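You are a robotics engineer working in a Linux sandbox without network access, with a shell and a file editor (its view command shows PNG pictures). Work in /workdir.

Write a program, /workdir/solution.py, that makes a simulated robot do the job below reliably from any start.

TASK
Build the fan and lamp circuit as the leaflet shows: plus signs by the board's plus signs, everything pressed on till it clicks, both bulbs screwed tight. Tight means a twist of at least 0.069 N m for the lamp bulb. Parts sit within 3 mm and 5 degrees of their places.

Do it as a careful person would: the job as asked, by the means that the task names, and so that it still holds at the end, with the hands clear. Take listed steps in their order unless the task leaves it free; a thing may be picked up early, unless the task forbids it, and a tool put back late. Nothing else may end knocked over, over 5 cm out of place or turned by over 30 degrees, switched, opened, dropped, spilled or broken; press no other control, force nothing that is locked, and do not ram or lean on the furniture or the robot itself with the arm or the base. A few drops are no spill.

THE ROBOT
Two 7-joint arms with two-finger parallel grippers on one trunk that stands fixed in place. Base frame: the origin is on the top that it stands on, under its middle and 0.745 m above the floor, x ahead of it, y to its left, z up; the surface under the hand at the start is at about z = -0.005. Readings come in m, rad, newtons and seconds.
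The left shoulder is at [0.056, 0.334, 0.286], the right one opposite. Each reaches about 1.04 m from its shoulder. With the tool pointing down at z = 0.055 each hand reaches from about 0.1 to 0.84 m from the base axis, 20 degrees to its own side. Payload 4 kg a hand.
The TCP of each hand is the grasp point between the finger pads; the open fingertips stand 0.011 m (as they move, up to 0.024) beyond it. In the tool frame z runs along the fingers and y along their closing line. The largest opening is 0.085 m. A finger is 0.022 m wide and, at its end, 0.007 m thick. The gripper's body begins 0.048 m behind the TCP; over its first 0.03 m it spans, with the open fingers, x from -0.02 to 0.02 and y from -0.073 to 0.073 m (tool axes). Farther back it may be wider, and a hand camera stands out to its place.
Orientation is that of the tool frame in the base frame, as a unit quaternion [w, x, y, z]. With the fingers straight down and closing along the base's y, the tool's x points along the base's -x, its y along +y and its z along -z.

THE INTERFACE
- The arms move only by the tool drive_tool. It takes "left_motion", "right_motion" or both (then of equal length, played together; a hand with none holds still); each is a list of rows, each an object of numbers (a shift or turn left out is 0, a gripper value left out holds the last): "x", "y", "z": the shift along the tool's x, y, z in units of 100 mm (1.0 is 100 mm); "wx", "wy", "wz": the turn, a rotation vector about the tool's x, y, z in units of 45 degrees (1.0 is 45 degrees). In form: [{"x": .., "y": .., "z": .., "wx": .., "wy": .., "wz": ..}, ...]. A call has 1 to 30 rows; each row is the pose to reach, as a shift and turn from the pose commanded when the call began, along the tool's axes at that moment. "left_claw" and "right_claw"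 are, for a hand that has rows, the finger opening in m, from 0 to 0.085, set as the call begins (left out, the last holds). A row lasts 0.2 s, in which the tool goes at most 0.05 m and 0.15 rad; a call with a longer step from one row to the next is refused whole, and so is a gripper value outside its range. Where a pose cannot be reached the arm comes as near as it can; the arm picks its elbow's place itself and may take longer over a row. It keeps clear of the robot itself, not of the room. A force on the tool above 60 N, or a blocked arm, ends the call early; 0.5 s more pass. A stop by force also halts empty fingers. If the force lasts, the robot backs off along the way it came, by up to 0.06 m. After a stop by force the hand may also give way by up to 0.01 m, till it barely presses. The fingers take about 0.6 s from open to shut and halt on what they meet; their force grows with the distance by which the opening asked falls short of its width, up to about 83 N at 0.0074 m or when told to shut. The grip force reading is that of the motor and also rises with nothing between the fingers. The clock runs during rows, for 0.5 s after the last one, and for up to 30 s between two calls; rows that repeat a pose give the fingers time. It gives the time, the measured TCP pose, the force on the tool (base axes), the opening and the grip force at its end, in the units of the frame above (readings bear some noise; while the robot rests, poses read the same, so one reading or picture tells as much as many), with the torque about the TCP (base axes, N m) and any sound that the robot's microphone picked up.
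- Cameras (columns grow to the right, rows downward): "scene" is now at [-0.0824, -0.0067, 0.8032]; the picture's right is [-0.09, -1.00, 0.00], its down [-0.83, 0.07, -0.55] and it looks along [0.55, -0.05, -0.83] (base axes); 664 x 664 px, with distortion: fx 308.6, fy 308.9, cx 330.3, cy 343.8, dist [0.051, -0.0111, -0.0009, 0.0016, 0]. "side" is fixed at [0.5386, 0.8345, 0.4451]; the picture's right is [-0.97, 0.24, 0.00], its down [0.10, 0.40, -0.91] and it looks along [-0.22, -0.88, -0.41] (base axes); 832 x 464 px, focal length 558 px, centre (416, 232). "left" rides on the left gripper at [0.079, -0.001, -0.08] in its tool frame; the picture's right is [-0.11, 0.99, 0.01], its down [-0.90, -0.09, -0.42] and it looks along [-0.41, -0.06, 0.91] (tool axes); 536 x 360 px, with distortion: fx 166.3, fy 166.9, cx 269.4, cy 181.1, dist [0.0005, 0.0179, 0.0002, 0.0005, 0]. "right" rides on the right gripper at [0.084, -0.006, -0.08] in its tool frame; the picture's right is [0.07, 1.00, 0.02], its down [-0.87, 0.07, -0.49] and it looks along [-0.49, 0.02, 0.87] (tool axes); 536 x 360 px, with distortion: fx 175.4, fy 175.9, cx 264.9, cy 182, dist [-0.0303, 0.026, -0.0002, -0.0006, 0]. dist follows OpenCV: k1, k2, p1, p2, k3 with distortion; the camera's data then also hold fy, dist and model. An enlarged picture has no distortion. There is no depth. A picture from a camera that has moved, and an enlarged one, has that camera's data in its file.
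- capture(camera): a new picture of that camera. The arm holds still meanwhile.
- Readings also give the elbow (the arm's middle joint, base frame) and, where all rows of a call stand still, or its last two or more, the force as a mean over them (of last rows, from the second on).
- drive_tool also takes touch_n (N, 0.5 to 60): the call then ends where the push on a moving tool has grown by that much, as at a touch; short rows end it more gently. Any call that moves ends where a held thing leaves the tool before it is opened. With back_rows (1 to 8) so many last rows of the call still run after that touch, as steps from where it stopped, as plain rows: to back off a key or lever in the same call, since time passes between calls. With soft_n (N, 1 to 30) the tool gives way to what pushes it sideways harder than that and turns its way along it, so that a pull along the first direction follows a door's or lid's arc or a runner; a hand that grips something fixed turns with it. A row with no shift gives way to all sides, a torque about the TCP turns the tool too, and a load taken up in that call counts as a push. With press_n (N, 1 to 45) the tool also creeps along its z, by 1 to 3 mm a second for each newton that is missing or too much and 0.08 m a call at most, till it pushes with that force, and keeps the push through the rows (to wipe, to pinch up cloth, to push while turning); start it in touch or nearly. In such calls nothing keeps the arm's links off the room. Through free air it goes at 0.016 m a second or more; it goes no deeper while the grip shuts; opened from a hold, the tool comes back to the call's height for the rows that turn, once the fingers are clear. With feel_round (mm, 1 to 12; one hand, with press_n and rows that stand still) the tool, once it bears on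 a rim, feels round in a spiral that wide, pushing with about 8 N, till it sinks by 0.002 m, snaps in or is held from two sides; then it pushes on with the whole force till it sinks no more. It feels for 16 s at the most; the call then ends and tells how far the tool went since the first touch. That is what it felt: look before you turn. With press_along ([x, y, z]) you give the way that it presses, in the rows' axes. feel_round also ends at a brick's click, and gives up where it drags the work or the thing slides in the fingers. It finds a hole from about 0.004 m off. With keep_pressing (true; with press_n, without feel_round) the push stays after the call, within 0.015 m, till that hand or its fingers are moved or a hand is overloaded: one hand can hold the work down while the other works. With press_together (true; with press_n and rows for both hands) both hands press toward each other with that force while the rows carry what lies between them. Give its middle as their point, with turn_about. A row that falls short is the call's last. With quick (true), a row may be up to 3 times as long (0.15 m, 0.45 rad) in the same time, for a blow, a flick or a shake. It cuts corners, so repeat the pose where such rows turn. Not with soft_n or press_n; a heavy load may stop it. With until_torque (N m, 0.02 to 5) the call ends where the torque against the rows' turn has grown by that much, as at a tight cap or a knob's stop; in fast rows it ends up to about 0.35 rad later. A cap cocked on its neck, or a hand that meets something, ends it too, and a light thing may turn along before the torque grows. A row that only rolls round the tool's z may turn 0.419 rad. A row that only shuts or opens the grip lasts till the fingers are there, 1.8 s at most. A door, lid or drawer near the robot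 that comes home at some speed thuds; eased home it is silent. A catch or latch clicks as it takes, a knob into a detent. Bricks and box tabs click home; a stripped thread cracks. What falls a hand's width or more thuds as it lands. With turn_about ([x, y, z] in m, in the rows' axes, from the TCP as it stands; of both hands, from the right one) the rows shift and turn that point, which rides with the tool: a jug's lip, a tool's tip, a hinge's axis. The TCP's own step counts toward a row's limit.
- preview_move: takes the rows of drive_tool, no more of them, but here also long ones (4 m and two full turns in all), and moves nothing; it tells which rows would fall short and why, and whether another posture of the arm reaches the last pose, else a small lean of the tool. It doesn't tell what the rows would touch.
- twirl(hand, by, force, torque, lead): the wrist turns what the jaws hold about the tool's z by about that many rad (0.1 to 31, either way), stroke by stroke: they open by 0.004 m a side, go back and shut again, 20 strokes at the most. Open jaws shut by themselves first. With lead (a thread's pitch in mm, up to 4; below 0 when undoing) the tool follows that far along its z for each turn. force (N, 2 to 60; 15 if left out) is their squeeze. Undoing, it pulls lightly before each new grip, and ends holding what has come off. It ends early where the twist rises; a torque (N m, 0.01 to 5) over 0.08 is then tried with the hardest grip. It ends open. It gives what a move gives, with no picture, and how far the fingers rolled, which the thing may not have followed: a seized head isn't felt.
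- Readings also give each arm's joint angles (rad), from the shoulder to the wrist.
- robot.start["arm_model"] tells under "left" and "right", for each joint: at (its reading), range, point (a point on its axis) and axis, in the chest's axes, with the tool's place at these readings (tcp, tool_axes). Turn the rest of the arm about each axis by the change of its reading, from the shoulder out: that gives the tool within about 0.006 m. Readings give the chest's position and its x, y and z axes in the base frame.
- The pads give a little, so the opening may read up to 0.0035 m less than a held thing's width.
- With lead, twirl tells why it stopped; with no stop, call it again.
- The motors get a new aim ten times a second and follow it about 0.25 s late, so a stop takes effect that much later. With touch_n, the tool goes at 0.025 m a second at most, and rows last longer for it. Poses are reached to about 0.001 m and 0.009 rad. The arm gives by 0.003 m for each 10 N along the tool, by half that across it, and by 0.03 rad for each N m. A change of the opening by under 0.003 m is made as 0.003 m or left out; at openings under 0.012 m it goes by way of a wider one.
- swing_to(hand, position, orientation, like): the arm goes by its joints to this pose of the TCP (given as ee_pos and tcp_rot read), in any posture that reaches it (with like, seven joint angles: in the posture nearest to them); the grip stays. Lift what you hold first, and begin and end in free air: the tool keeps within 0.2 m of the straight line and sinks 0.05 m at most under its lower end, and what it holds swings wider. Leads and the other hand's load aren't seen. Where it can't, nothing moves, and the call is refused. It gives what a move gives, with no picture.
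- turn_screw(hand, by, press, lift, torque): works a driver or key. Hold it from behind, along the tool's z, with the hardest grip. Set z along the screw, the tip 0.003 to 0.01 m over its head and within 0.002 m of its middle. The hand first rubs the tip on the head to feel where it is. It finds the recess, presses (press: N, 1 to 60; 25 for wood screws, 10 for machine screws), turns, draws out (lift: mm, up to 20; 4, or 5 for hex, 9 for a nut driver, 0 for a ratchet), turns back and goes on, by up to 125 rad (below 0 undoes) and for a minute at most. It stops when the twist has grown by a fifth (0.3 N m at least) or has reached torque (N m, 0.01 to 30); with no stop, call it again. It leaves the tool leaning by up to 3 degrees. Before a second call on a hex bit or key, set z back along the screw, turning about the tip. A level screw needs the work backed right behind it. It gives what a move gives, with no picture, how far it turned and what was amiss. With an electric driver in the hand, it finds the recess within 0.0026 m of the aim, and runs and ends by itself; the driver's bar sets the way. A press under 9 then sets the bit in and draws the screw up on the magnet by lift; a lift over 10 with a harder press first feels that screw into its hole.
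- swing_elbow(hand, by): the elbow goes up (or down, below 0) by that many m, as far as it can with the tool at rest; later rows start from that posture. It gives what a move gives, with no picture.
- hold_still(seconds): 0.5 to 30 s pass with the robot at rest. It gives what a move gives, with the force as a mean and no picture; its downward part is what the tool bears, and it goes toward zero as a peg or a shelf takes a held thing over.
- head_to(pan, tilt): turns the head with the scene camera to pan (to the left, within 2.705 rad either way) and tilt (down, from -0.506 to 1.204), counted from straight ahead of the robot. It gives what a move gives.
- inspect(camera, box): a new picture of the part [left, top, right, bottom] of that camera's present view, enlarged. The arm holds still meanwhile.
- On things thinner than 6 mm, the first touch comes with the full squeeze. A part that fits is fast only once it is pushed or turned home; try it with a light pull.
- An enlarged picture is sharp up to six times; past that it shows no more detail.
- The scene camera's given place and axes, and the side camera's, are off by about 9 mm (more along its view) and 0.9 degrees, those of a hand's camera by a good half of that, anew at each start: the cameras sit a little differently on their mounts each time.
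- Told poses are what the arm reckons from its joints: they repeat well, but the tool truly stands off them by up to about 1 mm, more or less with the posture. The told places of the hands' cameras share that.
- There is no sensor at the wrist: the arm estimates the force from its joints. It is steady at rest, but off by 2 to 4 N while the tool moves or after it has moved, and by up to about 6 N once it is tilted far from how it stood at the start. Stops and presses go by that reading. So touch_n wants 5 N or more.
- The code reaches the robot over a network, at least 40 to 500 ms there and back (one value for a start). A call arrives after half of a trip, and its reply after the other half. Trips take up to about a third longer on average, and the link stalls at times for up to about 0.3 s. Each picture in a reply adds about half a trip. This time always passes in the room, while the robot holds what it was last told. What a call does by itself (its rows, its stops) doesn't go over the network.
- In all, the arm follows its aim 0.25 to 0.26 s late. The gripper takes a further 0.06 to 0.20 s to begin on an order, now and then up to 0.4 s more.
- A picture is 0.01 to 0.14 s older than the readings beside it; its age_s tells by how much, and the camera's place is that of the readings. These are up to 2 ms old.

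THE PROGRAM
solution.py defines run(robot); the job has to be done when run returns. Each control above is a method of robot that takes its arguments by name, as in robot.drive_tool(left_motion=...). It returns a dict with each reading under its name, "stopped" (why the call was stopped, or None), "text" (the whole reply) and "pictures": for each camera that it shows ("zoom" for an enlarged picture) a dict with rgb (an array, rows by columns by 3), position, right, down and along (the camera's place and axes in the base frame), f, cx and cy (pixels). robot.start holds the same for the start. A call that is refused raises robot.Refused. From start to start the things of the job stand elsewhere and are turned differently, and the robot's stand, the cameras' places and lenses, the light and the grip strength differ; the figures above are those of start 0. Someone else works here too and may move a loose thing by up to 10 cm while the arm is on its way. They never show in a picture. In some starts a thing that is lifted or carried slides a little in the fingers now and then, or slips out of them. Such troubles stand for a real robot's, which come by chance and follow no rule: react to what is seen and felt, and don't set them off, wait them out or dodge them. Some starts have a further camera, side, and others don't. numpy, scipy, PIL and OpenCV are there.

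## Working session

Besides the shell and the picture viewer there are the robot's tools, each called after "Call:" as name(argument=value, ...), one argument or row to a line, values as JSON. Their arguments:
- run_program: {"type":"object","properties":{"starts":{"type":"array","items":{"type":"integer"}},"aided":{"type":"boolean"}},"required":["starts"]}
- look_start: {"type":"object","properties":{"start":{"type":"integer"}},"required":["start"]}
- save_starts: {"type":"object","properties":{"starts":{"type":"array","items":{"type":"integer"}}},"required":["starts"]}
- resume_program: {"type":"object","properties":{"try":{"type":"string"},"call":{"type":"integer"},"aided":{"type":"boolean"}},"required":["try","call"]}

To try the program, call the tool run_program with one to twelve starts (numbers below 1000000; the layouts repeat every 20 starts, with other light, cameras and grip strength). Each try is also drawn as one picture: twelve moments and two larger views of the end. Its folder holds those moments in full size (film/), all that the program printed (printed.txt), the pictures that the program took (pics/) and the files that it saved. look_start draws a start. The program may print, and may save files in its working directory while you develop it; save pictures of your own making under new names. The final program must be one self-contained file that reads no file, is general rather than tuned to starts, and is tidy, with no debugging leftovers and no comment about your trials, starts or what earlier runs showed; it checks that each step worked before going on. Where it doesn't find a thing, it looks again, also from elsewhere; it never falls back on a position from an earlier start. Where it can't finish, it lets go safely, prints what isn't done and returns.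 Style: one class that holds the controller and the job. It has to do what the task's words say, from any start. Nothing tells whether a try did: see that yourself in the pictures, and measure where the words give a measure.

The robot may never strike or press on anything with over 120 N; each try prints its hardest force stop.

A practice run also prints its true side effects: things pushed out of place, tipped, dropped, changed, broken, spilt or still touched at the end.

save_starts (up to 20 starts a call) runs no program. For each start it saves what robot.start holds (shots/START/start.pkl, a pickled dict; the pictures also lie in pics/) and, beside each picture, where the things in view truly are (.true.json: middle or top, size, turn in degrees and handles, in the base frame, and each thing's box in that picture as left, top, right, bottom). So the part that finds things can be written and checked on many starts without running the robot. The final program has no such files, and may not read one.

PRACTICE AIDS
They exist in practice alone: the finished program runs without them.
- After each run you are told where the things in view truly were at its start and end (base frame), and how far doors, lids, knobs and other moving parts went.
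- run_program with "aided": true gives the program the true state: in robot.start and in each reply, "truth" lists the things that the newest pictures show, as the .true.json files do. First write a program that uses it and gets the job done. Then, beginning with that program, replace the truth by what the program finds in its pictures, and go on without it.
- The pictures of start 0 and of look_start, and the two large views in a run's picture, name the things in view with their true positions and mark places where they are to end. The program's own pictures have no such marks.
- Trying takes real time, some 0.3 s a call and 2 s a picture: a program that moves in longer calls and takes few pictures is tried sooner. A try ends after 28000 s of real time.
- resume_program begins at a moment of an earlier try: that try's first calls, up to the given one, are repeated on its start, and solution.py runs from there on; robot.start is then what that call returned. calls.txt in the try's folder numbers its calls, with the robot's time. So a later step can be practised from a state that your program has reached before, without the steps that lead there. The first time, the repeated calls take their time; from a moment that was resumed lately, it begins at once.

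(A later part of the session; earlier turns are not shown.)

```bash
cd /workdir && ls && wc -l src/*.py && cat src/a_geometry.py
```

```text
dv.py
fake.py
lib.py
mont.py
pics
runs
shots
solution.py
src
start0
t1.py
t2.py
t3.py
t4.py
t5.py
t6.py
t7.py
t8.py
t9.py
tmp
x1.py
x2.py
x3.py
x4.py
xlib.py
xm.py
  251 src/a_geometry.py
  259 src/b_board.py
  102 src/c_room.py
  130 src/d_parts.py
  125 src/e_match.py
  285 src/m_control.py
   48 src/n_survey.py
   55 src/z_dev.py
 1255 total
"""Builds the fan and lamp circuit with two arms, guided by the hand cameras.

The board's printed pattern gives the scale of the kit and calibrates both cameras. Parts are
found by colour and measured by fitting their shapes. A part that lies on its side, or that no
single grasp can take to its place, is first set down upright on a free spot and gripped anew.
"""
import heapq
from functools import lru_cache
from itertools import product
from types import SimpleNamespace as Record

import cv2
import numpy as np
from numpy.linalg import inv, norm
from scipy import ndimage
from scipy.optimize import least_squares
from scipy.spatial import ConvexHull
from scipy.spatial.transform import Rotation

MM = 0.001
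DEG = np.pi / 180
HANDS = ("left", "right")
OTHER = {"left": "right", "right": "left"}
X, Y, Z = np.eye(3)
DOWN = np.diag([-1.0, 1.0, -1.0, 1.0])


# ---------------------------------------------------------------- poses


def pose_of(rotation, position):
    pose = np.eye(4)
    pose[:3, :3], pose[:3, 3] = rotation, position
    return pose


def shift(vector):
    return pose_of(np.eye(3), vector)


def turn(vector):
    return pose_of(cv2.Rodrigues(np.array(vector, float))[0], 0.0)


def turn_about(pose, vector):
    """A pose turned on the spot, about base axes."""
    return pose_of(turn(vector)[:3, :3] @ pose[:3, :3], pose[:3, 3])


def nudge(step):
    """The pose made of a shift (first three numbers) and a rotation vector (last three)."""
    return shift(step[:3]) @ turn(step[3:6])


def rotation_vector(pose):
    return Rotation.from_matrix(pose[:3, :3]).as_rotvec()


def apply(pose, points):
    return np.asarray(points) @ pose[:3, :3].T + pose[:3, 3]


def unit(vectors):
    return vectors / np.maximum(norm(vectors, axis=-1, keepdims=True), 1e-12)


def heading(vector):
    return np.arctan2(vector[1], vector[0])


def first(items):
    return items[0]


def shortfall(value, wanted):
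    """A penalty that is 0 from the wanted value on and 1 at zero."""
    return np.maximum(1 - value / wanted, 0) ** 2


def box_gap(points, pose, half):
    """Signed distance from a box, given by the pose of its middle and its half sizes."""
    beyond = np.abs((points - pose[:3, 3]) @ pose[:3, :3]) - half
    return norm(np.maximum(beyond, 0), axis=-1) + np.minimum(beyond.max(-1), 0)


def rod(start, end, radius, count):
    """Balls (x, y, z, radius) in a row."""
    return np.c_[np.linspace(start, end, count), np.full(count, radius)]


def carried(tools, balls):
    """The middles of tool-frame balls at each of several tool poses."""
    return balls[:, :3] @ tools[:, :3, :3].transpose(0, 2, 1) + tools[:, None, :3, 3]


def ball_gap(points, balls):
    """Distance from the nearest of some balls."""
    flat = points.reshape(-1, 3)
    square = (flat**2).sum(1)[:, None] + (balls[:, :3] ** 2).sum(1) - 2 * flat @ balls[:, :3].T
    return (np.sqrt(np.maximum(square, 0)) - balls[:, 3]).min(1).reshape(points.shape[:-1])


# ---------------------------------------------------------------- the robot's shape

MAST = np.vstack([
    [[0, 0, 0.02, 0.066], [-0.11, 0, 0.82, 0.1]],
    rod([-0.09, -0.013, 0.098], [0.066, -0.013, 0.098], 0.023, 7),
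    rod([-0.09, 0.013, 0.098], [0.066, 0.013, 0.098], 0.023, 7),
    rod([0, 0, 0.1], [-0.14, 0, 0.72], 0.032, 16),
])
UPPER_ARM = (np.linspace(0.17, 1, 6), [0.06, 0.06, 0.06, 0.06, 0.06, 0.072])
FOREARM = (np.linspace(0.2, 1, 5), [0.058, 0.052, 0.048, 0.05, 0.06])
WRIST = (np.array([0.2, 0.36]), [0.048, 0.044])
ARM_RADII = np.r_[UPPER_ARM[1], FOREARM[1], WRIST[1]]
JOINT_WEIGHTS = np.array([1, 1, 1, 1, 0.7, 0.8, 0.5])
WIDEST = 0.085
ABOVE_FINGERS = 14 * DEG  # a hand camera's free view is centred this far above its axis
LOW_THINGS = 0.06  # the board with its parts is no higher than this
PARKING = ((0.3, 0.37), (0.2, 0.42))  # distances from the shoulder, and heights


def make_arm(model, chest):
    """The arm's joints and tool in the base frame, with all readings at zero."""
    motion, points, axes = shift(chest), [], []
    for point, axis, angle in zip(np.array(model["point"]), unit(np.array(model["axis"])), model["at"]):
        points.append(apply(motion, point))
        axes.append(np.round(motion[:3, :3] @ axis))
        motion = motion @ shift(point) @ turn(-angle * axis) @ shift(-point)
    tool = motion @ pose_of(np.transpose(model["tool_axes"]), model["tcp"])
    tool[:3, :3] = np.round(tool[:3, :3])
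    shoulder = np.r_[points[0][:2], points[1][2]]
    return Record(
        points=np.array(points), axes=np.array(axes), tool=tool, limits=np.array(model["range"]),
        shoulder=shoulder, lengths=np.diff([points[1][2], points[3][2], points[5][2], tool[2, 3]]),
        column=np.vstack([rod(shoulder * [1, 1, 0.05], shoulder * [1, 1, 0.8], 0.052, 7),
                          np.r_[shoulder, 0.072]]))


def forward(arm, angles):
    """Joint places, joint axes and tool poses for rows of joint angles."""
    angles = np.atleast_2d(angles)
    frame = np.tile(np.eye(3), (len(angles), 1, 1))
    place = np.tile(arm.points[0], (len(angles), 1))
    places, axes = [], []
    links = np.diff(np.vstack([arm.points, arm.tool[:3, 3]]), axis=0)
    for axis, link, angle in zip(arm.axes, links, angles.T[:, :, None, None]):
        places.append(place)
        axes.append(frame @ axis)
        skew = np.array([[0, -axis[2], axis[1]], [axis[2], 0, -axis[0]], [-axis[1], axis[0], 0]])
        frame = frame @ (np.eye(3) + np.sin(angle) * skew + (1 - np.cos(angle)) * (skew @ skew))
        place = place + frame @ link
    tools = np.tile(np.eye(4), (len(angles), 1, 1))
    tools[:, :3, :3], tools[:, :3, 3] = frame @ arm.tool[:3, :3], place
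    return np.stack(places, 1), np.stack(axes, 1), tools


def converge(arm, angles, tool, rounds=3):
    """Moves each row of joint angles the shortest way to a tool pose; also gives what is missed."""
    angles = np.atleast_2d(angles)
    for remaining in range(rounds, -1, -1):
        places, axes, tools = forward(arm, angles)
        twist = Rotation.from_matrix(tool[:3, :3] @ tools[:, :3, :3].transpose(0, 2, 1)).as_rotvec()
        error = np.c_[tool[:3, 3] - tools[:, :3, 3], 0.3 * twist]
        if remaining:
            rates = np.concatenate([np.cross(axes, tools[:, None, :3, 3] - places), 0.3 * axes], 2)
            gram = rates.transpose(0, 2, 1) @ rates + 2e-5 * np.eye(6)
            angles = angles + (rates @ np.linalg.solve(gram, error[..., None]))[..., 0]
    return angles, norm(error, axis=1)


def ball_joint_angles(frames):
    """Both sets of z-y-z angles that give some rotations."""
    first = np.arctan2(frames[:, 1, 2], frames[:, 0, 2])
    middle = np.arccos(np.clip(frames[:, 2, 2], -1, 1))
    last = np.arctan2(frames[:, 2, 1], -frames[:, 2, 0])
    return np.c_[first, middle, last], np.c_[first + np.pi, -middle, last + np.pi]


def elbow_bend(arm, tools):
    """The elbow angle that tool poses call for."""
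    upper, fore, hand = arm.lengths
    span = norm(tools[..., :3, 3] - hand * tools[..., :3, 2] - arm.shoulder, axis=-1)
    return np.arccos(np.clip((span**2 - upper**2 - fore**2) / (2 * upper * fore), -1, 1))


def in_reach(arm, tools):
    bend = elbow_bend(arm, tools)
    return (bend > 0.42) & (bend < arm.limits[3, 1] - 0.035)


def limit_room(arm, angles):
    return np.minimum(angles - arm.limits[:, 0], arm.limits[:, 1] - angles)


def postures(arm, tool):
    """Joint angles that reach a tool pose, with the elbow at places round its circle."""
    if not in_reach(arm, tool):
        return np.zeros((0, 7))
    upper, fore, hand = arm.lengths
    bend = elbow_bend(arm, tool)
    reach = tool[:3, 3] - hand * tool[:3, 2] - arm.shoulder
    along = unit(reach)
    across = unit(np.cross(along, Z))
    swivel = np.arange(-105, 106, 15)[:, None] * DEG
    lift = np.arctan2(fore * np.sin(bend), upper + fore * np.cos(bend))
    outward = np.cos(swivel) * np.cross(across, along) + np.sin(swivel) * across
    bone = np.cos(lift) * along + np.sin(lift) * outward
    hinge = np.cross(outward, along)
    elbow = np.stack([np.cross(hinge, bone), hinge, bone], 2)
    wrist = (elbow @ turn(bend * Y)[:3, :3]).transpose(0, 2, 1) @ tool[:3, :3] @ arm.tool[:3, :3].T
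    angles = np.vstack([np.c_[first, np.full(len(swivel), bend), last]
                        for first in ball_joint_angles(elbow) for last in ball_joint_angles(wrist)])
    angles = (angles * arm.axes.sum(1) + np.pi) % (2 * np.pi) - np.pi
    angles, missed = converge(arm, angles, tool, 2)
    return angles[(missed < MM) & (limit_room(arm, angles).min(1) > 0.03)]


def joint_line(start, goal, step=0.05):
    return np.linspace(start, goal, int((np.abs(goal - start) * np.sqrt(JOINT_WEIGHTS)).max() / step) + 2)


def nearly_straight(track):
    """Whether a track keeps near the line between its ends, as one swing must."""
    off = norm(track - np.linspace(track[0], track[-1], len(track)), axis=1).max()
    return off < 0.15 and track[:, 2].min() > track[[0, -1], 2].min() - 0.035


def arm_points(places, tools):
    """The middles of the balls (radii: ARM_RADII) that stand for an arm."""
    joints = [places[:, 1], places[:, 3], places[:, 5], tools[:, :3, 3]]
    return np.concatenate([start[:, None] + link[0][:, None] * (end - start)[:, None] for start, end, link
                           in zip(joints, joints[1:], (UPPER_ARM, FOREARM, WRIST))], 1)


def fingertip(opening):
    """How far the fingertips stand beyond the TCP."""
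    return np.sqrt((57.15 * MM) ** 2 - (opening / 2 - 5.2 * MM) ** 2) - 32.7 * MM


def gripper_balls(opening, camera):
    """Balls that stand for the fingers, the gripper's body and its cameras, in the tool frame."""
    tip, half = fingertip(opening) / MM, opening / 2 / MM
    side = [[x, half + 3.5, tip - 3.5, 4] for x in (-7.5, 0, 7.5)]
    side += [[x, half + 6.5, tip - back, 7.5] for x in (-5, 5) for back in (12, 22, 32)]
    side += [[x, half + out, tip - back, 10] for x in (-6, 6) for out, back in ((8, 44), (23, 50))]
    side += [[x, half / 2 + 10, tip - 68, 13] for x in (-9, 9)]
    side += [[0, half / 2 + 43, tip - 73, 15], [0, 61, tip - 97, 15], [0, 20, -72, 24],
             [-42, 10, -94, 18], [52, 26, -150, 27]]
    middle = [[0, 0, -65, 24], [0, 0, -118, 42], [0, 0, -155, 42], [-42, 0, -110, 22], [52, 0, -116, 15],
              [55, 0, -150, 24], [*(camera / MM - 20 * Z), 24]]
    return np.vstack([side, np.multiply(side, [1, -1, 1, 1]), middle]) * MM
```

```bash
cd /workdir && cat src/b_board.py
```

```text
# ---------------------------------------------------------------- pictures


def camera_pose(shot):
    axes = np.c_[shot["right"], shot["down"], shot["along"]]
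    return pose_of(Rotation.from_matrix(axes).as_matrix(), shot["position"])


def project(view, points):
    """Pixels of base-frame points in an enlarged picture; far outside it for points behind it."""
    local = (points - view.pose[:3, 3]) @ view.pose[:3, :3]
    depth = local[..., 2:]
    return np.where(depth > MM, local[..., :2] / np.maximum(depth, MM) * view.f + view.centre, -1e4)


def rays(view, pixels):
    flat = (np.asarray(pixels) - view.centre) / view.f
    return np.concatenate([flat, np.ones_like(flat[..., :1])], -1) @ view.pose[:3, :3].T


def on_level(view, pixels, height):
    """Where the rays through pixels meet a level plane."""
    way = rays(view, pixels)
    return view.pose[:3, 3] + way * ((height - view.pose[2, 3]) / np.minimum(way[..., 2:], -1e-3))


def in_picture(view, pixels, border=1):
    return ((pixels >= border) & (pixels <= np.array(view.rgb.shape[1::-1]) - 1 - border)).all(-1)


def sample(image, pixels, outside=None):
    """Image values at pixels (rows by columns by 2)."""
    border = {"borderMode": cv2.BORDER_REPLICATE} if outside is None else {"borderValue": outside}
    method = cv2.INTER_NEAREST if image.dtype == np.uint8 else cv2.INTER_LINEAR
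    return cv2.remap(image, np.ascontiguousarray(pixels, np.float32), None, method, **border)


def log_colours(view):
    return np.log(view.rgb.astype(np.float32) + 4)


def level_grid(low, high, height, cell):
    """Points of a level plane; rows run along x and columns along y."""
    x, y = np.meshgrid(np.arange(low[0], high[0], cell), np.arange(low[1], high[1], cell), indexing="ij")
    return np.stack([x, y, np.full_like(x, height)], -1)


def paint_hull(image, view, points, value=1):
    """Fills the outline of a convex body, as far as it lies before the camera."""
    depth = (points - view.pose[:3, 3]) @ view.pose[:3, 2] - 0.01
    if (depth <= 0).all():
        return
    if (depth <= 0).any():
        front, back = points[depth > 0], points[depth <= 0]
        share = depth[depth > 0, None] / (depth[depth > 0, None] - depth[depth <= 0])
        cuts = front[:, None] + share[..., None] * (back - front[:, None])
        points = np.vstack([front, cuts.reshape(-1, 3)])
    hull = cv2.convexHull(np.round(project(view, points) * 8).astype(np.int32))
    cv2.fillConvexPoly(image, hull, value, shift=3)


def paint_balls(image, view, balls):
    angles = np.arange(10)[:, None] * np.pi / 5
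    toward = unit(balls[:, :3] - view.pose[:3, 3])
    across = unit(np.cross(toward, [0.3, 0.5, 0.8]))
    for ball, first, second in zip(balls, across, np.cross(toward, across)):
        paint_hull(image, view, ball[:3] + 1.12 * ball[3] * (np.cos(angles) * first + np.sin(angles) * second))


def peaks(profiles):
    """Where each row has its maximum, to a fraction of a step, and how high that is."""
    rows = np.arange(len(profiles))
    at = np.clip(profiles.argmax(1), 1, profiles.shape[1] - 2)
    before, top, after = (profiles[rows, at + step] for step in (-1, 0, 1))
    inner = (top >= before) & (top >= after)
    return at + inner * (after - before) / np.maximum(4 * top - 2 * (before + after), 1e-9), top * inner


# ---------------------------------------------------------------- the board
# Millimetres of a kit at scale 1, as in the leaflet's view from above: x right, y away.

BOARD_HALF = np.array([149.0, 102.5])
BOARD_THICKNESS = 14.3
BOARD_LEVEL = 10 * MM  # about where its face is when the robot stands on the same top
STUD_SPACING, STUD_HEIGHT = 32.0, 7.0
POWER, RED, GREEN, MOTOR, BUZZER, RAIL, PAIR = -111.5, -45.5, 8.5, 66.5, 120.5, 76.0, 29.0
SLOTS = {
    "middle bridge": (-16.5, RAIL, 0), "corner bridge": (92.5, RAIL, 0), "near bridge": (38.4, -RAIL, 0),
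    "fuse": (-77.6, RAIL, 0), "diode": (-77.6, -RAIL, 0),
    "left resistor": (RED, -PAIR, 90), "right resistor": (GREEN, -PAIR, 90),
    "buzzer": (BUZZER, PAIR, 90), "capacitor": (BUZZER, -PAIR, 90),
    "left lamp": (RED, PAIR, 90), "right lamp": (GREEN, PAIR, 90),
    "motor": (MOTOR, 0.0, 90), "power pack": (POWER, 0.0, 90),
}
TRACKS = [((POWER, y), (BUZZER, y)) for y in (-RAIL, RAIL)]
TRACKS += [((x, -RAIL), (x, RAIL)) for x in (POWER, RED, GREEN, MOTOR, BUZZER)]
TRACK_WIDTH, OUTLINE_WIDTH, OUTLINE_HALF = 3.0, 0.6, (23.7, 9.7)
# For the left camera, in metres on the board: its place, the x it aims at, its side of the gripper.
CALIBRATION_VIEWS = (
    ((-0.22, -0.06, 0.26), 0.06, -X), ((-0.03, -0.1, 0.4), -0.25, -Y), ((-0.08, -0.05, 0.25), 0.14, -Y),
    ((0.2, -0.04, 0.28), -0.06, X), ((0.05, 0.03, 0.3), -0.17, Y), ((-0.02, -0.02, 0.3), -0.08, -X))


def slot_frame(name, scale=1.0):
    """A slot's pose on the board; its x runs along the studs, toward the plus sign if it has one."""
    x, y, angle = SLOTS[name]
    return shift([x * scale, y * scale, 0]) @ turn(angle * DEG * Z)


@lru_cache(None)
def board_marks():
    """Points on the copper tracks and slot outlines, their normals and the lines' widths."""
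    lines = [(np.r_[start, 0], np.r_[end, 0], TRACK_WIDTH) for start, end in TRACKS]
    corners = np.array([[1, 1, 0], [-1, 1, 0], [-1, -1, 0], [1, -1, 0], [1, 1, 0]]) * [*OUTLINE_HALF, 0]
    for name in SLOTS:
        outline = apply(slot_frame(name), corners)
        lines += [(start, end, OUTLINE_WIDTH) for start, end in zip(outline, outline[1:])]
    marks = []
    for start, end, width in lines:
        along = unit(end - start)
        for point in np.linspace(start + 3 * along, end - 3 * along, int(norm(end - start) / 3)):
            in_slot = any((np.abs(apply(inv(slot_frame(name)), point)) < [26, 5, 1]).all() for name in SLOTS)
            tracks = sum(norm(point[:2] - np.clip(point[:2], *track)) < 5 for track in TRACKS)
            if (tracks == 1 and not in_slot) if width == TRACK_WIDTH else tracks == 0:
                marks.append(np.r_[point, np.cross(Z, along), width])
    marks = np.array(marks)
    return marks[:, :3], marks[:, 3:6], marks[:, 6]


def board_corners(board, margin=0.0):
    signs = np.array([[1, 1], [-1, 1], [-1, -1], [1, -1]])
    return apply(board.pose, np.c_[signs * (BOARD_HALF * board.scale + margin), np.zeros(4)])


def spot_board(view):
    """The best match for the board's frame and tracks in a picture, and its quality."""
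    cell = 3 * MM
    grid = level_grid((-0.05, -0.75), (0.75, 0.75), BOARD_LEVEL, cell)
    pixels = project(view, grid)
    seen = (sample(view.hidden, pixels, 1) == 0).astype(np.float32)
    blue = sample(cv2.GaussianBlur(log_colours(view)[..., 2], (0, 0), 0.7), pixels)
    lines = np.minimum(cv2.morphologyEx(blue, cv2.MORPH_BLACKHAT, np.ones((5, 5))), 0.3) * seen
    lines = cv2.GaussianBlur(lines, (0, 0), 1)
    points, _, widths = board_marks()
    best = (0.0, None)
    for angle, scale in product(np.arange(-45, 46, 2) * DEG, np.arange(0.88, 1.13, 0.035) * MM):
        board = Record(pose=turn((angle - np.pi / 2) * Z), scale=scale)
        corners = board_corners(board)[:, 1::-1] / cell
        middle = np.ceil(corners.max(0)).astype(int) + 2
        pattern = np.zeros(2 * middle[::-1] + 1, np.float32)
        cv2.polylines(pattern, [np.round(corners + middle).astype(np.int32)], True, 1.0)
        tracks = apply(board.pose, points[widths == TRACK_WIDTH] * scale)[:, :2] / cell + middle[::-1]
        pattern[tuple(np.round(tracks).astype(int).T)] = 1
        pattern = cv2.GaussianBlur(pattern, (0, 0), 1)
        pattern = (pattern - pattern.mean()) / pattern.std() / pattern.size
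        spread = cv2.blur(lines**2, pattern.shape[::-1]) - cv2.blur(lines, pattern.shape[::-1]) ** 2
        _, quality, _, at = cv2.minMaxLoc(cv2.filter2D(lines, -1, pattern) / np.sqrt(spread + 5e-4))
        if quality > best[0]:
            board.pose[:3, 3] = grid[at[1], at[0]]
            best = (quality, board)
    return best


def find_marks(view, board, reach, outlines):
    """Pixels at which the board's lines are seen within reach of where they are expected."""
    points, normals, widths = board_marks()
    darkness = -log_colours(view)[..., 2]
    step = 0.2
    found, pixels = [], []
    for width in (TRACK_WIDTH, OUTLINE_WIDTH)[:1 + outlines]:
        chosen = np.flatnonzero(widths == width)
        flank = int((width / 2 + 1.2) / step)
        half = int(reach / MM / step) + flank
        across = points[chosen, None] + normals[chosen, None] * step * np.arange(-half, half + 1)[:, None]
        along = np.cross(normals[chosen], Z)[:, None]
        strips = [project(view, apply(board.pose, (across + side * along) * board.scale)) for side in (-1, 0, 1)]
        profile = np.mean([sample(darkness, strip) for strip in strips], 0)
        core = ndimage.gaussian_filter1d(profile, max(width / 3, 0.3) / step)
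        rim = ndimage.gaussian_filter1d(profile, 0.3 / step)
        before, after = rim[:, :-2 * flank], rim[:, 2 * flank:]
        at, height = peaks(core[:, flank:-flank] - (before + after) / 2)
        lopsided = np.abs(before - after)[np.arange(len(at)), np.round(at).astype(int)]
        good = (height > (0.08 if width == TRACK_WIDTH else 0.025)) & (lopsided < 0.7 * height)
        good &= ~sample(view.hidden, strips[1], 1).any(1)
        seen = points[chosen] + normals[chosen] * step * (at + flank - half)[:, None]
        found.append(chosen[good])
        pixels.append(project(view, apply(board.pose, seen[good] * board.scale)))
    return np.concatenate(found), np.vstack(pixels)


def fit_board(view, board, reaches, level=False):
    """The board's pose as one picture shows it, the marks that bear it out, and their share of those in view."""
    points, normals, widths = board_marks()
    pose = board.pose
    for reach in np.multiply(reaches, MM):
        found, pixels = find_marks(view, Record(pose=pose, scale=board.scale), reach, reach < 3 * MM)
        if len(found) < 15:
            continue
        way, axes = rays(view, pixels), np.eye(6)[[0, 1, 5, 2, 3, 4]]
        axes = axes[:3 if reach > 12 * MM else 4 if level or reach > 6 * MM else 6]

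        def misses(step):
            back = inv(pose @ nudge(step @ axes))
            eye, local = apply(back, view.pose[:3, 3]), way @ back[:3, :3].T
            hits = eye - local * eye[2] / local[:, 2:]
            return np.r_[((hits - points[found] * board.scale) * normals[found]).sum(1) / MM, 5 * step]

        fit = least_squares(misses, np.zeros(len(axes)), loss="soft_l1", f_scale=reach / MM / 8, x_scale=0.01)
        fit = least_squares(misses, fit.x, loss="cauchy", f_scale=reach / MM / 8, x_scale=0.01)
        pose = pose @ nudge(fit.x @ axes)
        found = found[np.abs(fit.fun[:len(found)]) < 0.3 * reach / MM]
    sought = points[(widths == TRACK_WIDTH) | (reaches[-1] < 3)]
    in_view = (sample(view.hidden, project(view, apply(pose, sought * board.scale))[None], 1) == 0).sum()
    both_ways = np.abs(normals[found]).sum(0)[:2].min() >= 10
    return Record(pose=pose, points=points[found], share=both_ways * len(found) / max(in_view, 1))


def level_board(view, board):
    """The same sight of the board, with its scale chosen to bring it to the expected height."""
    eye, place = view.pose[:3, 3], board.pose[:3, 3]
    factor = (eye[2] - BOARD_LEVEL) / (eye[2] - place[2])
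    return Record(pose=pose_of(board.pose[:3, :3], eye + factor * (place - eye)), scale=board.scale * factor)


def sight_board(view, board):
    """The board's marks and their directions in the camera's frame; None unless they are well seen."""
    fit = fit_board(view, board, (22, 14, 9, 5, 2.5, 1.2))
    if fit.share < 0.6 or len(fit.points) < 200:
        return None
    points = fit.points[::5]
    return Record(hand=view.hand, tool=view.tool, points=points,
                  rays=unit(apply(inv(view.pose) @ fit.pose, points * board.scale)))


def calibrate(sightings, board, mounts):
    """The board's pose and scale and the cameras' mounts that best explain views of the board."""
    def unpack(step):
        pose = board.pose @ shift(step[:3]) @ turn(step[3] * Z)
        moved = {hand: mounts[hand] @ nudge(part) for hand, part in zip(HANDS, step[5:].reshape(2, 6))}
        return Record(pose=pose, scale=board.scale * (1 + step[4])), moved

    def misses(step):
        guess, moved = unpack(step)
        rows = [step[5:] / np.tile(np.repeat([6 * MM, 0.7 * DEG], 3), 2)]
        for seen in sightings:
            camera = seen.tool @ moved[seen.hand]
            way = seen.rays @ camera[:3, :3].T
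            offset = apply(guess.pose, seen.points * guess.scale) - camera[:3, 3]
            across = (np.eye(3) - way[:, :, None] * way[:, None]).reshape(-1, 3)
            miss = (offset - way * (offset * way).sum(1, keepdims=True)).ravel()
            # The tool stands a little off its told place, differently in each view.
            weight, play = 1 / (0.04 * MM * np.sqrt(len(way))), 1 / (0.4 * MM)
            slack = np.linalg.solve(across.T @ across + (play / weight) ** 2 * np.eye(3), across.T @ miss)
            rows += [(miss - across @ slack) * weight, slack * play]
        return np.concatenate(rows)

    return unpack(least_squares(misses, np.zeros(17), x_scale=0.01).x)
```

```bash
cd /workdir && cat src/c_room.py src/d_parts.py
```

```text
# ---------------------------------------------------------------- the room

CHROMA = np.array([[0.707, -0.707, 0.0], [0.408, 0.408, -0.816]], np.float32).T  # reddish, yellowish
LEAFLET_HEIGHT, LEAFLET_DEPTH, LEAFLET_SLOPE = 0.635, 0.46, 60 * DEG  # lengths in its widths
TALL_THINGS, FAR_SIDE = 0.3, 0.45  # till the room is known, things this high may stand from this x on
BASE_PLATE = 0.058  # half the side of the plate under each arm
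MAP_LOW, MAP_HIGH, MAP_CELL = np.array([-0.2, -1.1]), np.array([0.95, 1.1]), 5 * MM
MAP_LEVELS = 40


def seen_colours(view, points):
    pixels = project(view, points)[None]
    return sample(log_colours(view), pixels)[sample(view.hidden, pixels, 1) == 0]


def read_palette(views, board):
    """The log colours of the board's face and of the wooden top, as one camera shows them."""
    points = level_grid((-0.3, -0.22), (0.3, 0.1), 0, 6 * MM).reshape(-1, 3)
    beyond = (np.abs(points[:, :2]) - BOARD_HALF * board.scale).max(1)
    face, wood = (np.median(np.vstack([seen_colours(view, apply(board.pose, points[chosen])) for view in views]), 0)
                  for chosen in (beyond < -0.02, beyond > 0.02))
    return Record(face=face, wood=wood)


def warmth(view):
    """For each pixel 1 where it is as warm in colour as the wood, -1 where it is grey, 0 if hidden."""
    axis = CHROMA @ ((view.palette.wood - view.palette.face) @ CHROMA)
    share = (cv2.GaussianBlur(log_colours(view), (0, 0), 1) - view.palette.face) @ (axis / (axis @ axis))
    return (np.clip(3 * (share - 0.45), -1, 1) * (view.hidden == 0)).astype(np.float32)


def find_walls(views, board, table):
    """The far and side edges of the wooden top, each as an outward normal and an offset."""
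    cell = 0.01
    grid = level_grid((0.05, -1.3), (1.1, 1.3), table, cell)
    votes = np.array([sample(warmth(view), project(view, grid), 0) for view in views])
    wood = cv2.morphologyEx((votes.max(0) > 0.6).astype(np.uint8), cv2.MORPH_OPEN, np.ones((3, 3))) > 0
    grey = ~wood & (votes.min(0) < -0.6)

    def edge(angle):
        normal = np.array([np.cos(angle), np.sin(angle), 0])
        bins = board.pose[:3, 3] @ normal + np.arange(0.22, 1.3, cell)
        inner, outer = (np.convolve(np.histogram(grid[mask] @ normal, bins)[0], np.ones(4), "valid")
                        for mask in (wood, grey))
        length = np.minimum(inner[:-4] - 3 * inner[4:], outer[4:]) * cell / 4
        return length.max(), normal, bins[length.argmax() + 4] - cell / 2

    options = [[edge(angle + side * np.pi / 2) for side in (-1, 0, 1)] for angle in np.arange(-30, 30.5, 1) * DEG]
    best = max(options, key=lambda edges: sum(map(first, edges)))
    return [(normal, offset) for length, normal, offset in best if length > 0.15]


def leaflet_corners(leaflet):
    """The wedge that the leaflet and its stand fill; its pose is that of the middle of its foot."""
    section = ((0, 0), (LEAFLET_DEPTH, 0), (LEAFLET_HEIGHT / np.tan(LEAFLET_SLOPE), LEAFLET_HEIGHT))
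    return apply(leaflet.pose, leaflet.width * np.array([[x, y, z] for x in (-0.5, 0.5) for y, z in section]))


def find_leaflet(views, board, table):
    """The pose and width at which the foot and the lower sides of the leaflet part paper from wood."""
    up = np.array([0, np.cos(LEAFLET_SLOPE), np.sin(LEAFLET_SLOPE)])
    edges = [(x * X, -up) for x in np.linspace(-0.48, 0.48, 15)]
    edges += [(x * X + rise * up, 2 * x * X) for x in (-0.5, 0.5) for rise in np.linspace(0.03, 0.2, 6)]
    points, outward = np.array(edges).transpose(1, 0, 2)
    images = [warmth(view) for view in views]
    for view, image in zip(views, images):
        paint_hull(image, view, board_corners(board, 8 * MM), 0)
    pose, width = shift((table - board.pose[2, 3]) * Z) @ board.pose @ shift(0.2 * Y), 435 * board.scale
    for step, count, band in ((0.014, 10, 0.018), (0.005, 5, 0.008), (0.002, 4, 0.004)):
        steps = np.arange(-count, count + 1) * step
        poses = np.array([pose @ shift([x, y, 0]) @ turn(3 * angle * Z) for x, y, angle in product(steps, repeat=3)])
        widths = width + 2 * steps[np.abs(steps) < 0.026]
        score = np.array([sum(
            side * sample(image, project(view, carried(poses, points * width + side * band * outward)), 0).sum(1)
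            for view, image in zip(views, images) for side in (-1, 1)) for width in widths])
        pose, width = poses[score.max(0).argmax()], widths[score.max(1).argmax()]
    return Record(pose=pose, width=width)


def leaflet_gap(leaflet, points):
    local = (points - leaflet.pose[:3, 3]) @ leaflet.pose[:3, :3] / leaflet.width
    section = np.max([local[..., 2] * np.cos(LEAFLET_SLOPE) - local[..., 1] * np.sin(LEAFLET_SLOPE),
                      local[..., 1] - LEAFLET_DEPTH, local[..., 2] - LEAFLET_HEIGHT], 0)
    aside = np.abs(local[..., 0]) - 0.5
    return leaflet.width * np.where((section > 0) & (aside > 0), np.hypot(section, aside), np.maximum(section, aside))


def room_gap(room, points):
    """Distance from the walls, the leaflet and the things that don't belong to the kit."""
    if room.leaflet is None:
        return np.maximum(points[..., 2] - room.table - TALL_THINGS, FAR_SIDE - points[..., 0])
    gap = leaflet_gap(room.leaflet, points)
    for normal, offset in room.walls:
        gap = np.minimum(gap, offset - points @ normal)
    if room.clutter is None:
        return np.minimum(gap, points[..., 2] - room.table - TALL_THINGS / 2)
    cells = np.round((points - np.r_[MAP_LOW, room.table]) / MAP_CELL).astype(int)
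    inside = np.clip(cells, 0, np.array(room.clutter.shape) - 1)
    above = np.maximum(cells - inside, 0)[..., 2] * MAP_CELL
    return np.minimum(gap, np.hypot(room.clutter[inside[..., 0], inside[..., 1], inside[..., 2]], above))


# ---------------------------------------------------------------- the parts
# Millimetres of a kit at scale 1. A part's origin is the middle of its underside; x runs along it,
# toward its plus sign if it has one. It is made of convex pieces, of which the first is its body.


def cuboid(start, end, width, low, high):
    return np.array(list(product((start, end), (-width / 2, width / 2), (low, high))), float)


def lathe(*profile, x=0.0):
    """An upright round piece, from pairs of radius and height."""
    angles = np.arange(16) * np.pi / 8
    return np.array([[x + radius * np.cos(angle), radius * np.sin(angle), height]
                     for radius, height in profile for angle in angles])


def barrel(start, end, radius, height):
    return lathe((radius, start), (radius, end), x=height)[:, ::-1]


def blade(angle):
    outline = ((6, 3.2), (21, 7.0), (27, 6.4), (31, 2.5))
    corners = [[x, y, 5 + rise + 0.35 * y] for x, half in outline for y in (-half, half) for rise in (0, 1)]
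    return apply(turn(angle * Z), corners)


def block(colour, *pieces):
    rivets = [("gold", lathe((3.3, 16), (3.3, 16.6), x=x)) for x in (-18, 18)]
    return [(colour, cuboid(-24, 24, 22, 0, 16)), *pieces, *rivets]


def bulb(colour):
    dome = lathe((9.8, 10), (9.8, 17), (9, 22), (6.8, 26.7), (3, 29.6))
    return [(colour, dome), ("steel", lathe((11, 0), (11, 10)))]


POST = ("gold", lathe((4.5, 16), (4.5, 25)))
PIECES = {
    "bridge": block("blue", ("gold", cuboid(-15, 15, 5, 16, 16.4))),
    "fuse": block("white", ("steel", barrel(-10.5, 10.5, 2.6, 18.7))),
    "diode": block("purple", ("black", barrel(-7, 6, 3, 19)), ("red", cuboid(7, 17, 18, 16, 16.2)),
                   ("white", cuboid(8, 16, 4, 16, 16.4))),
    "resistor": block("yellow", ("any", barrel(-8, 8, 3.3, 19))),
    "buzzer": block("black", ("black", lathe((10, 16), (10, 26)))),
    "capacitor": block("teal", ("navy", lathe((6.7, 16), (6.7, 32)))),
    "red lamp": block("red", POST),
    "green lamp": block("green", POST),
    "motor": block("orange", ("steel", lathe((10, 16), (10, 42))), ("steel", lathe((1.7, 42), (1.7, 52)))),
    "red bulb": bulb("red"),
    "green bulb": bulb("green"),
    "fan": [("pink", lathe((7.3, 0), (7.3, 21), (5, 25)))] + [("pink", blade(k * 120 * DEG)) for k in range(3)],
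    "power pack": [("steel", cuboid(-30, 30, 34, 0, 30)), ("black", cuboid(-28, 10, 30, 30, 30.2)),
                   ("red", cuboid(10, 28, 30, 30, 30.2)), ("white", cuboid(13, 25, 3.4, 30, 30.4)),
                   ("white", cuboid(17.3, 20.7, 12, 30, 30.4)), ("white", cuboid(-26, -13, 3.4, 30, 30.4))],
}
SYMMETRY = {"diode": 360, "power pack": 360, "fan": 120, "red bulb": 0, "green bulb": 0}  # degrees; else 180
BULB_LEAN = 98 * DEG  # a bulb on its side rests on collar and dome


def piece_edges(corners, hull):
    """Points along a convex piece's edges, with each edge's direction and the normals of its two faces."""
    rows = []
    for face, others in enumerate(hull.neighbors):
        for skip, other in enumerate(others):
            normals = hull.equations[[face, other], :3]
            if face < other and normals[0] @ normals[1] < 0.999:
                start, end = corners[np.delete(hull.simplices[face], skip)]
                count = int(norm(end - start) / (1.5 * MM) + 0.5)
                rows += [np.r_[start + (k + 0.5) / count * (end - start), unit(end - start), normals.ravel()]
                         for k in range(count)]
    return np.reshape(rows, (-1, 4, 3))


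@lru_cache(None)
def shape_of(kind, scale):
    """All that is needed to draw a part and to keep clear of it, in metres."""
    colours, pieces = zip(*[(colour, corners * scale) for colour, corners in PIECES[kind]])
    hulls = [ConvexHull(piece) for piece in pieces]
    planes = [np.unique(np.round(hull.equations, 7), axis=0) for hull in hulls]
    corners, middle = np.vstack(pieces), (pieces[0].min(0) + pieces[0].max(0)) / 2
    return Record(
        kind=kind, scale=scale, colours=colours, pieces=pieces, corners=corners, middle=middle,
        radius=norm(corners - middle, axis=1).max(), symmetry=SYMMETRY.get(kind, 180),
        planes=np.vstack(planes), starts=np.cumsum([0] + [len(rows) for rows in planes[:-1]]),
        edges=np.vstack([piece_edges(*pair) for pair in zip(pieces, hulls)]))


def resting(shape, tilt):
    """The pose of a tilted part that rests on the level z = 0, with its middle over the origin."""
    return shift(np.r_[-apply(tilt, shape.middle)[:2], -apply(tilt, shape.corners)[:, 2].min()]) @ tilt


def rest_poses(shape, unusual):
    """The ways in which a part may lie, at headings all round."""
    tilts = [(np.eye(4), shape.symmetry)]
    if "bulb" in shape.kind:
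        tilts.append((turn(BULB_LEAN * X), 360))
    elif shape.kind != "fan" and (unusual or shape.kind in ("motor", "capacitor")):
        tilts += [(turn(side * 90 * DEG * X), 360) for side in (1, -1)[:shape.symmetry // 180]]
    return [turn(angle * DEG * Z) @ resting(shape, tilt) for tilt, span in tilts for angle in range(0, span or 1, 15)]


def cast(shape, eye, ways):
    """How far rays go, in their own lengths, till they meet a part, and which piece they meet."""
    rates = (ways @ shape.planes[:, :3].T + 1e-12).astype(np.float32)
    lengths = (-shape.planes @ np.r_[eye, 1]).astype(np.float32) / rates
    enter = np.maximum.reduceat(np.where(rates < 0, lengths, -np.inf), shape.starts, axis=1)
    leave = np.minimum.reduceat(np.where(rates > 0, lengths, np.inf), shape.starts, axis=1)
    enter[enter > leave] = np.inf
    return enter.min(1), enter.argmin(1)


def sketch(shape, pose, view, spacing):
    """What a camera sees of a part: points on its pieces, just outside it and on its edges."""
    eye = apply(inv(pose), view.pose[:3, 3])
    toward = unit(shape.middle - eye)
    across = unit(np.cross(toward, [0.8, 0.5, 0.03]))
    steps = np.arange(-shape.radius - 5 * MM, shape.radius + 5 * MM, spacing)[:, None]
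    grid = (shape.middle + steps * across + steps[:, None] * np.cross(toward, across)).reshape(-1, 3)
    depths, pieces = cast(shape, eye, grid - eye)
    hit = np.isfinite(depths)
    away = ndimage.distance_transform_edt(~hit.reshape(len(steps), -1)).ravel() * spacing
    facing = (shape.edges[:, 2:] * (eye - shape.edges[:, :1])).sum(2) > 0
    crease = (shape.edges[:, 2] * shape.edges[:, 3]).sum(1) < 0.5
    edges = shape.edges[(facing[:, 0] != facing[:, 1]) | (facing.all(1) & crease)]
    edges = edges[cast(shape, eye, edges[:, 0] - eye)[0] > 1 - 0.1 * MM / norm(eye)]
    return Record(surface=eye + (grid[hit] - eye) * depths[hit, None], pieces=pieces[hit], edges=edges[:, :2],
                  halo=grid[(away > 1.2 * spacing) & (away < 2 * spacing + MM)])
```

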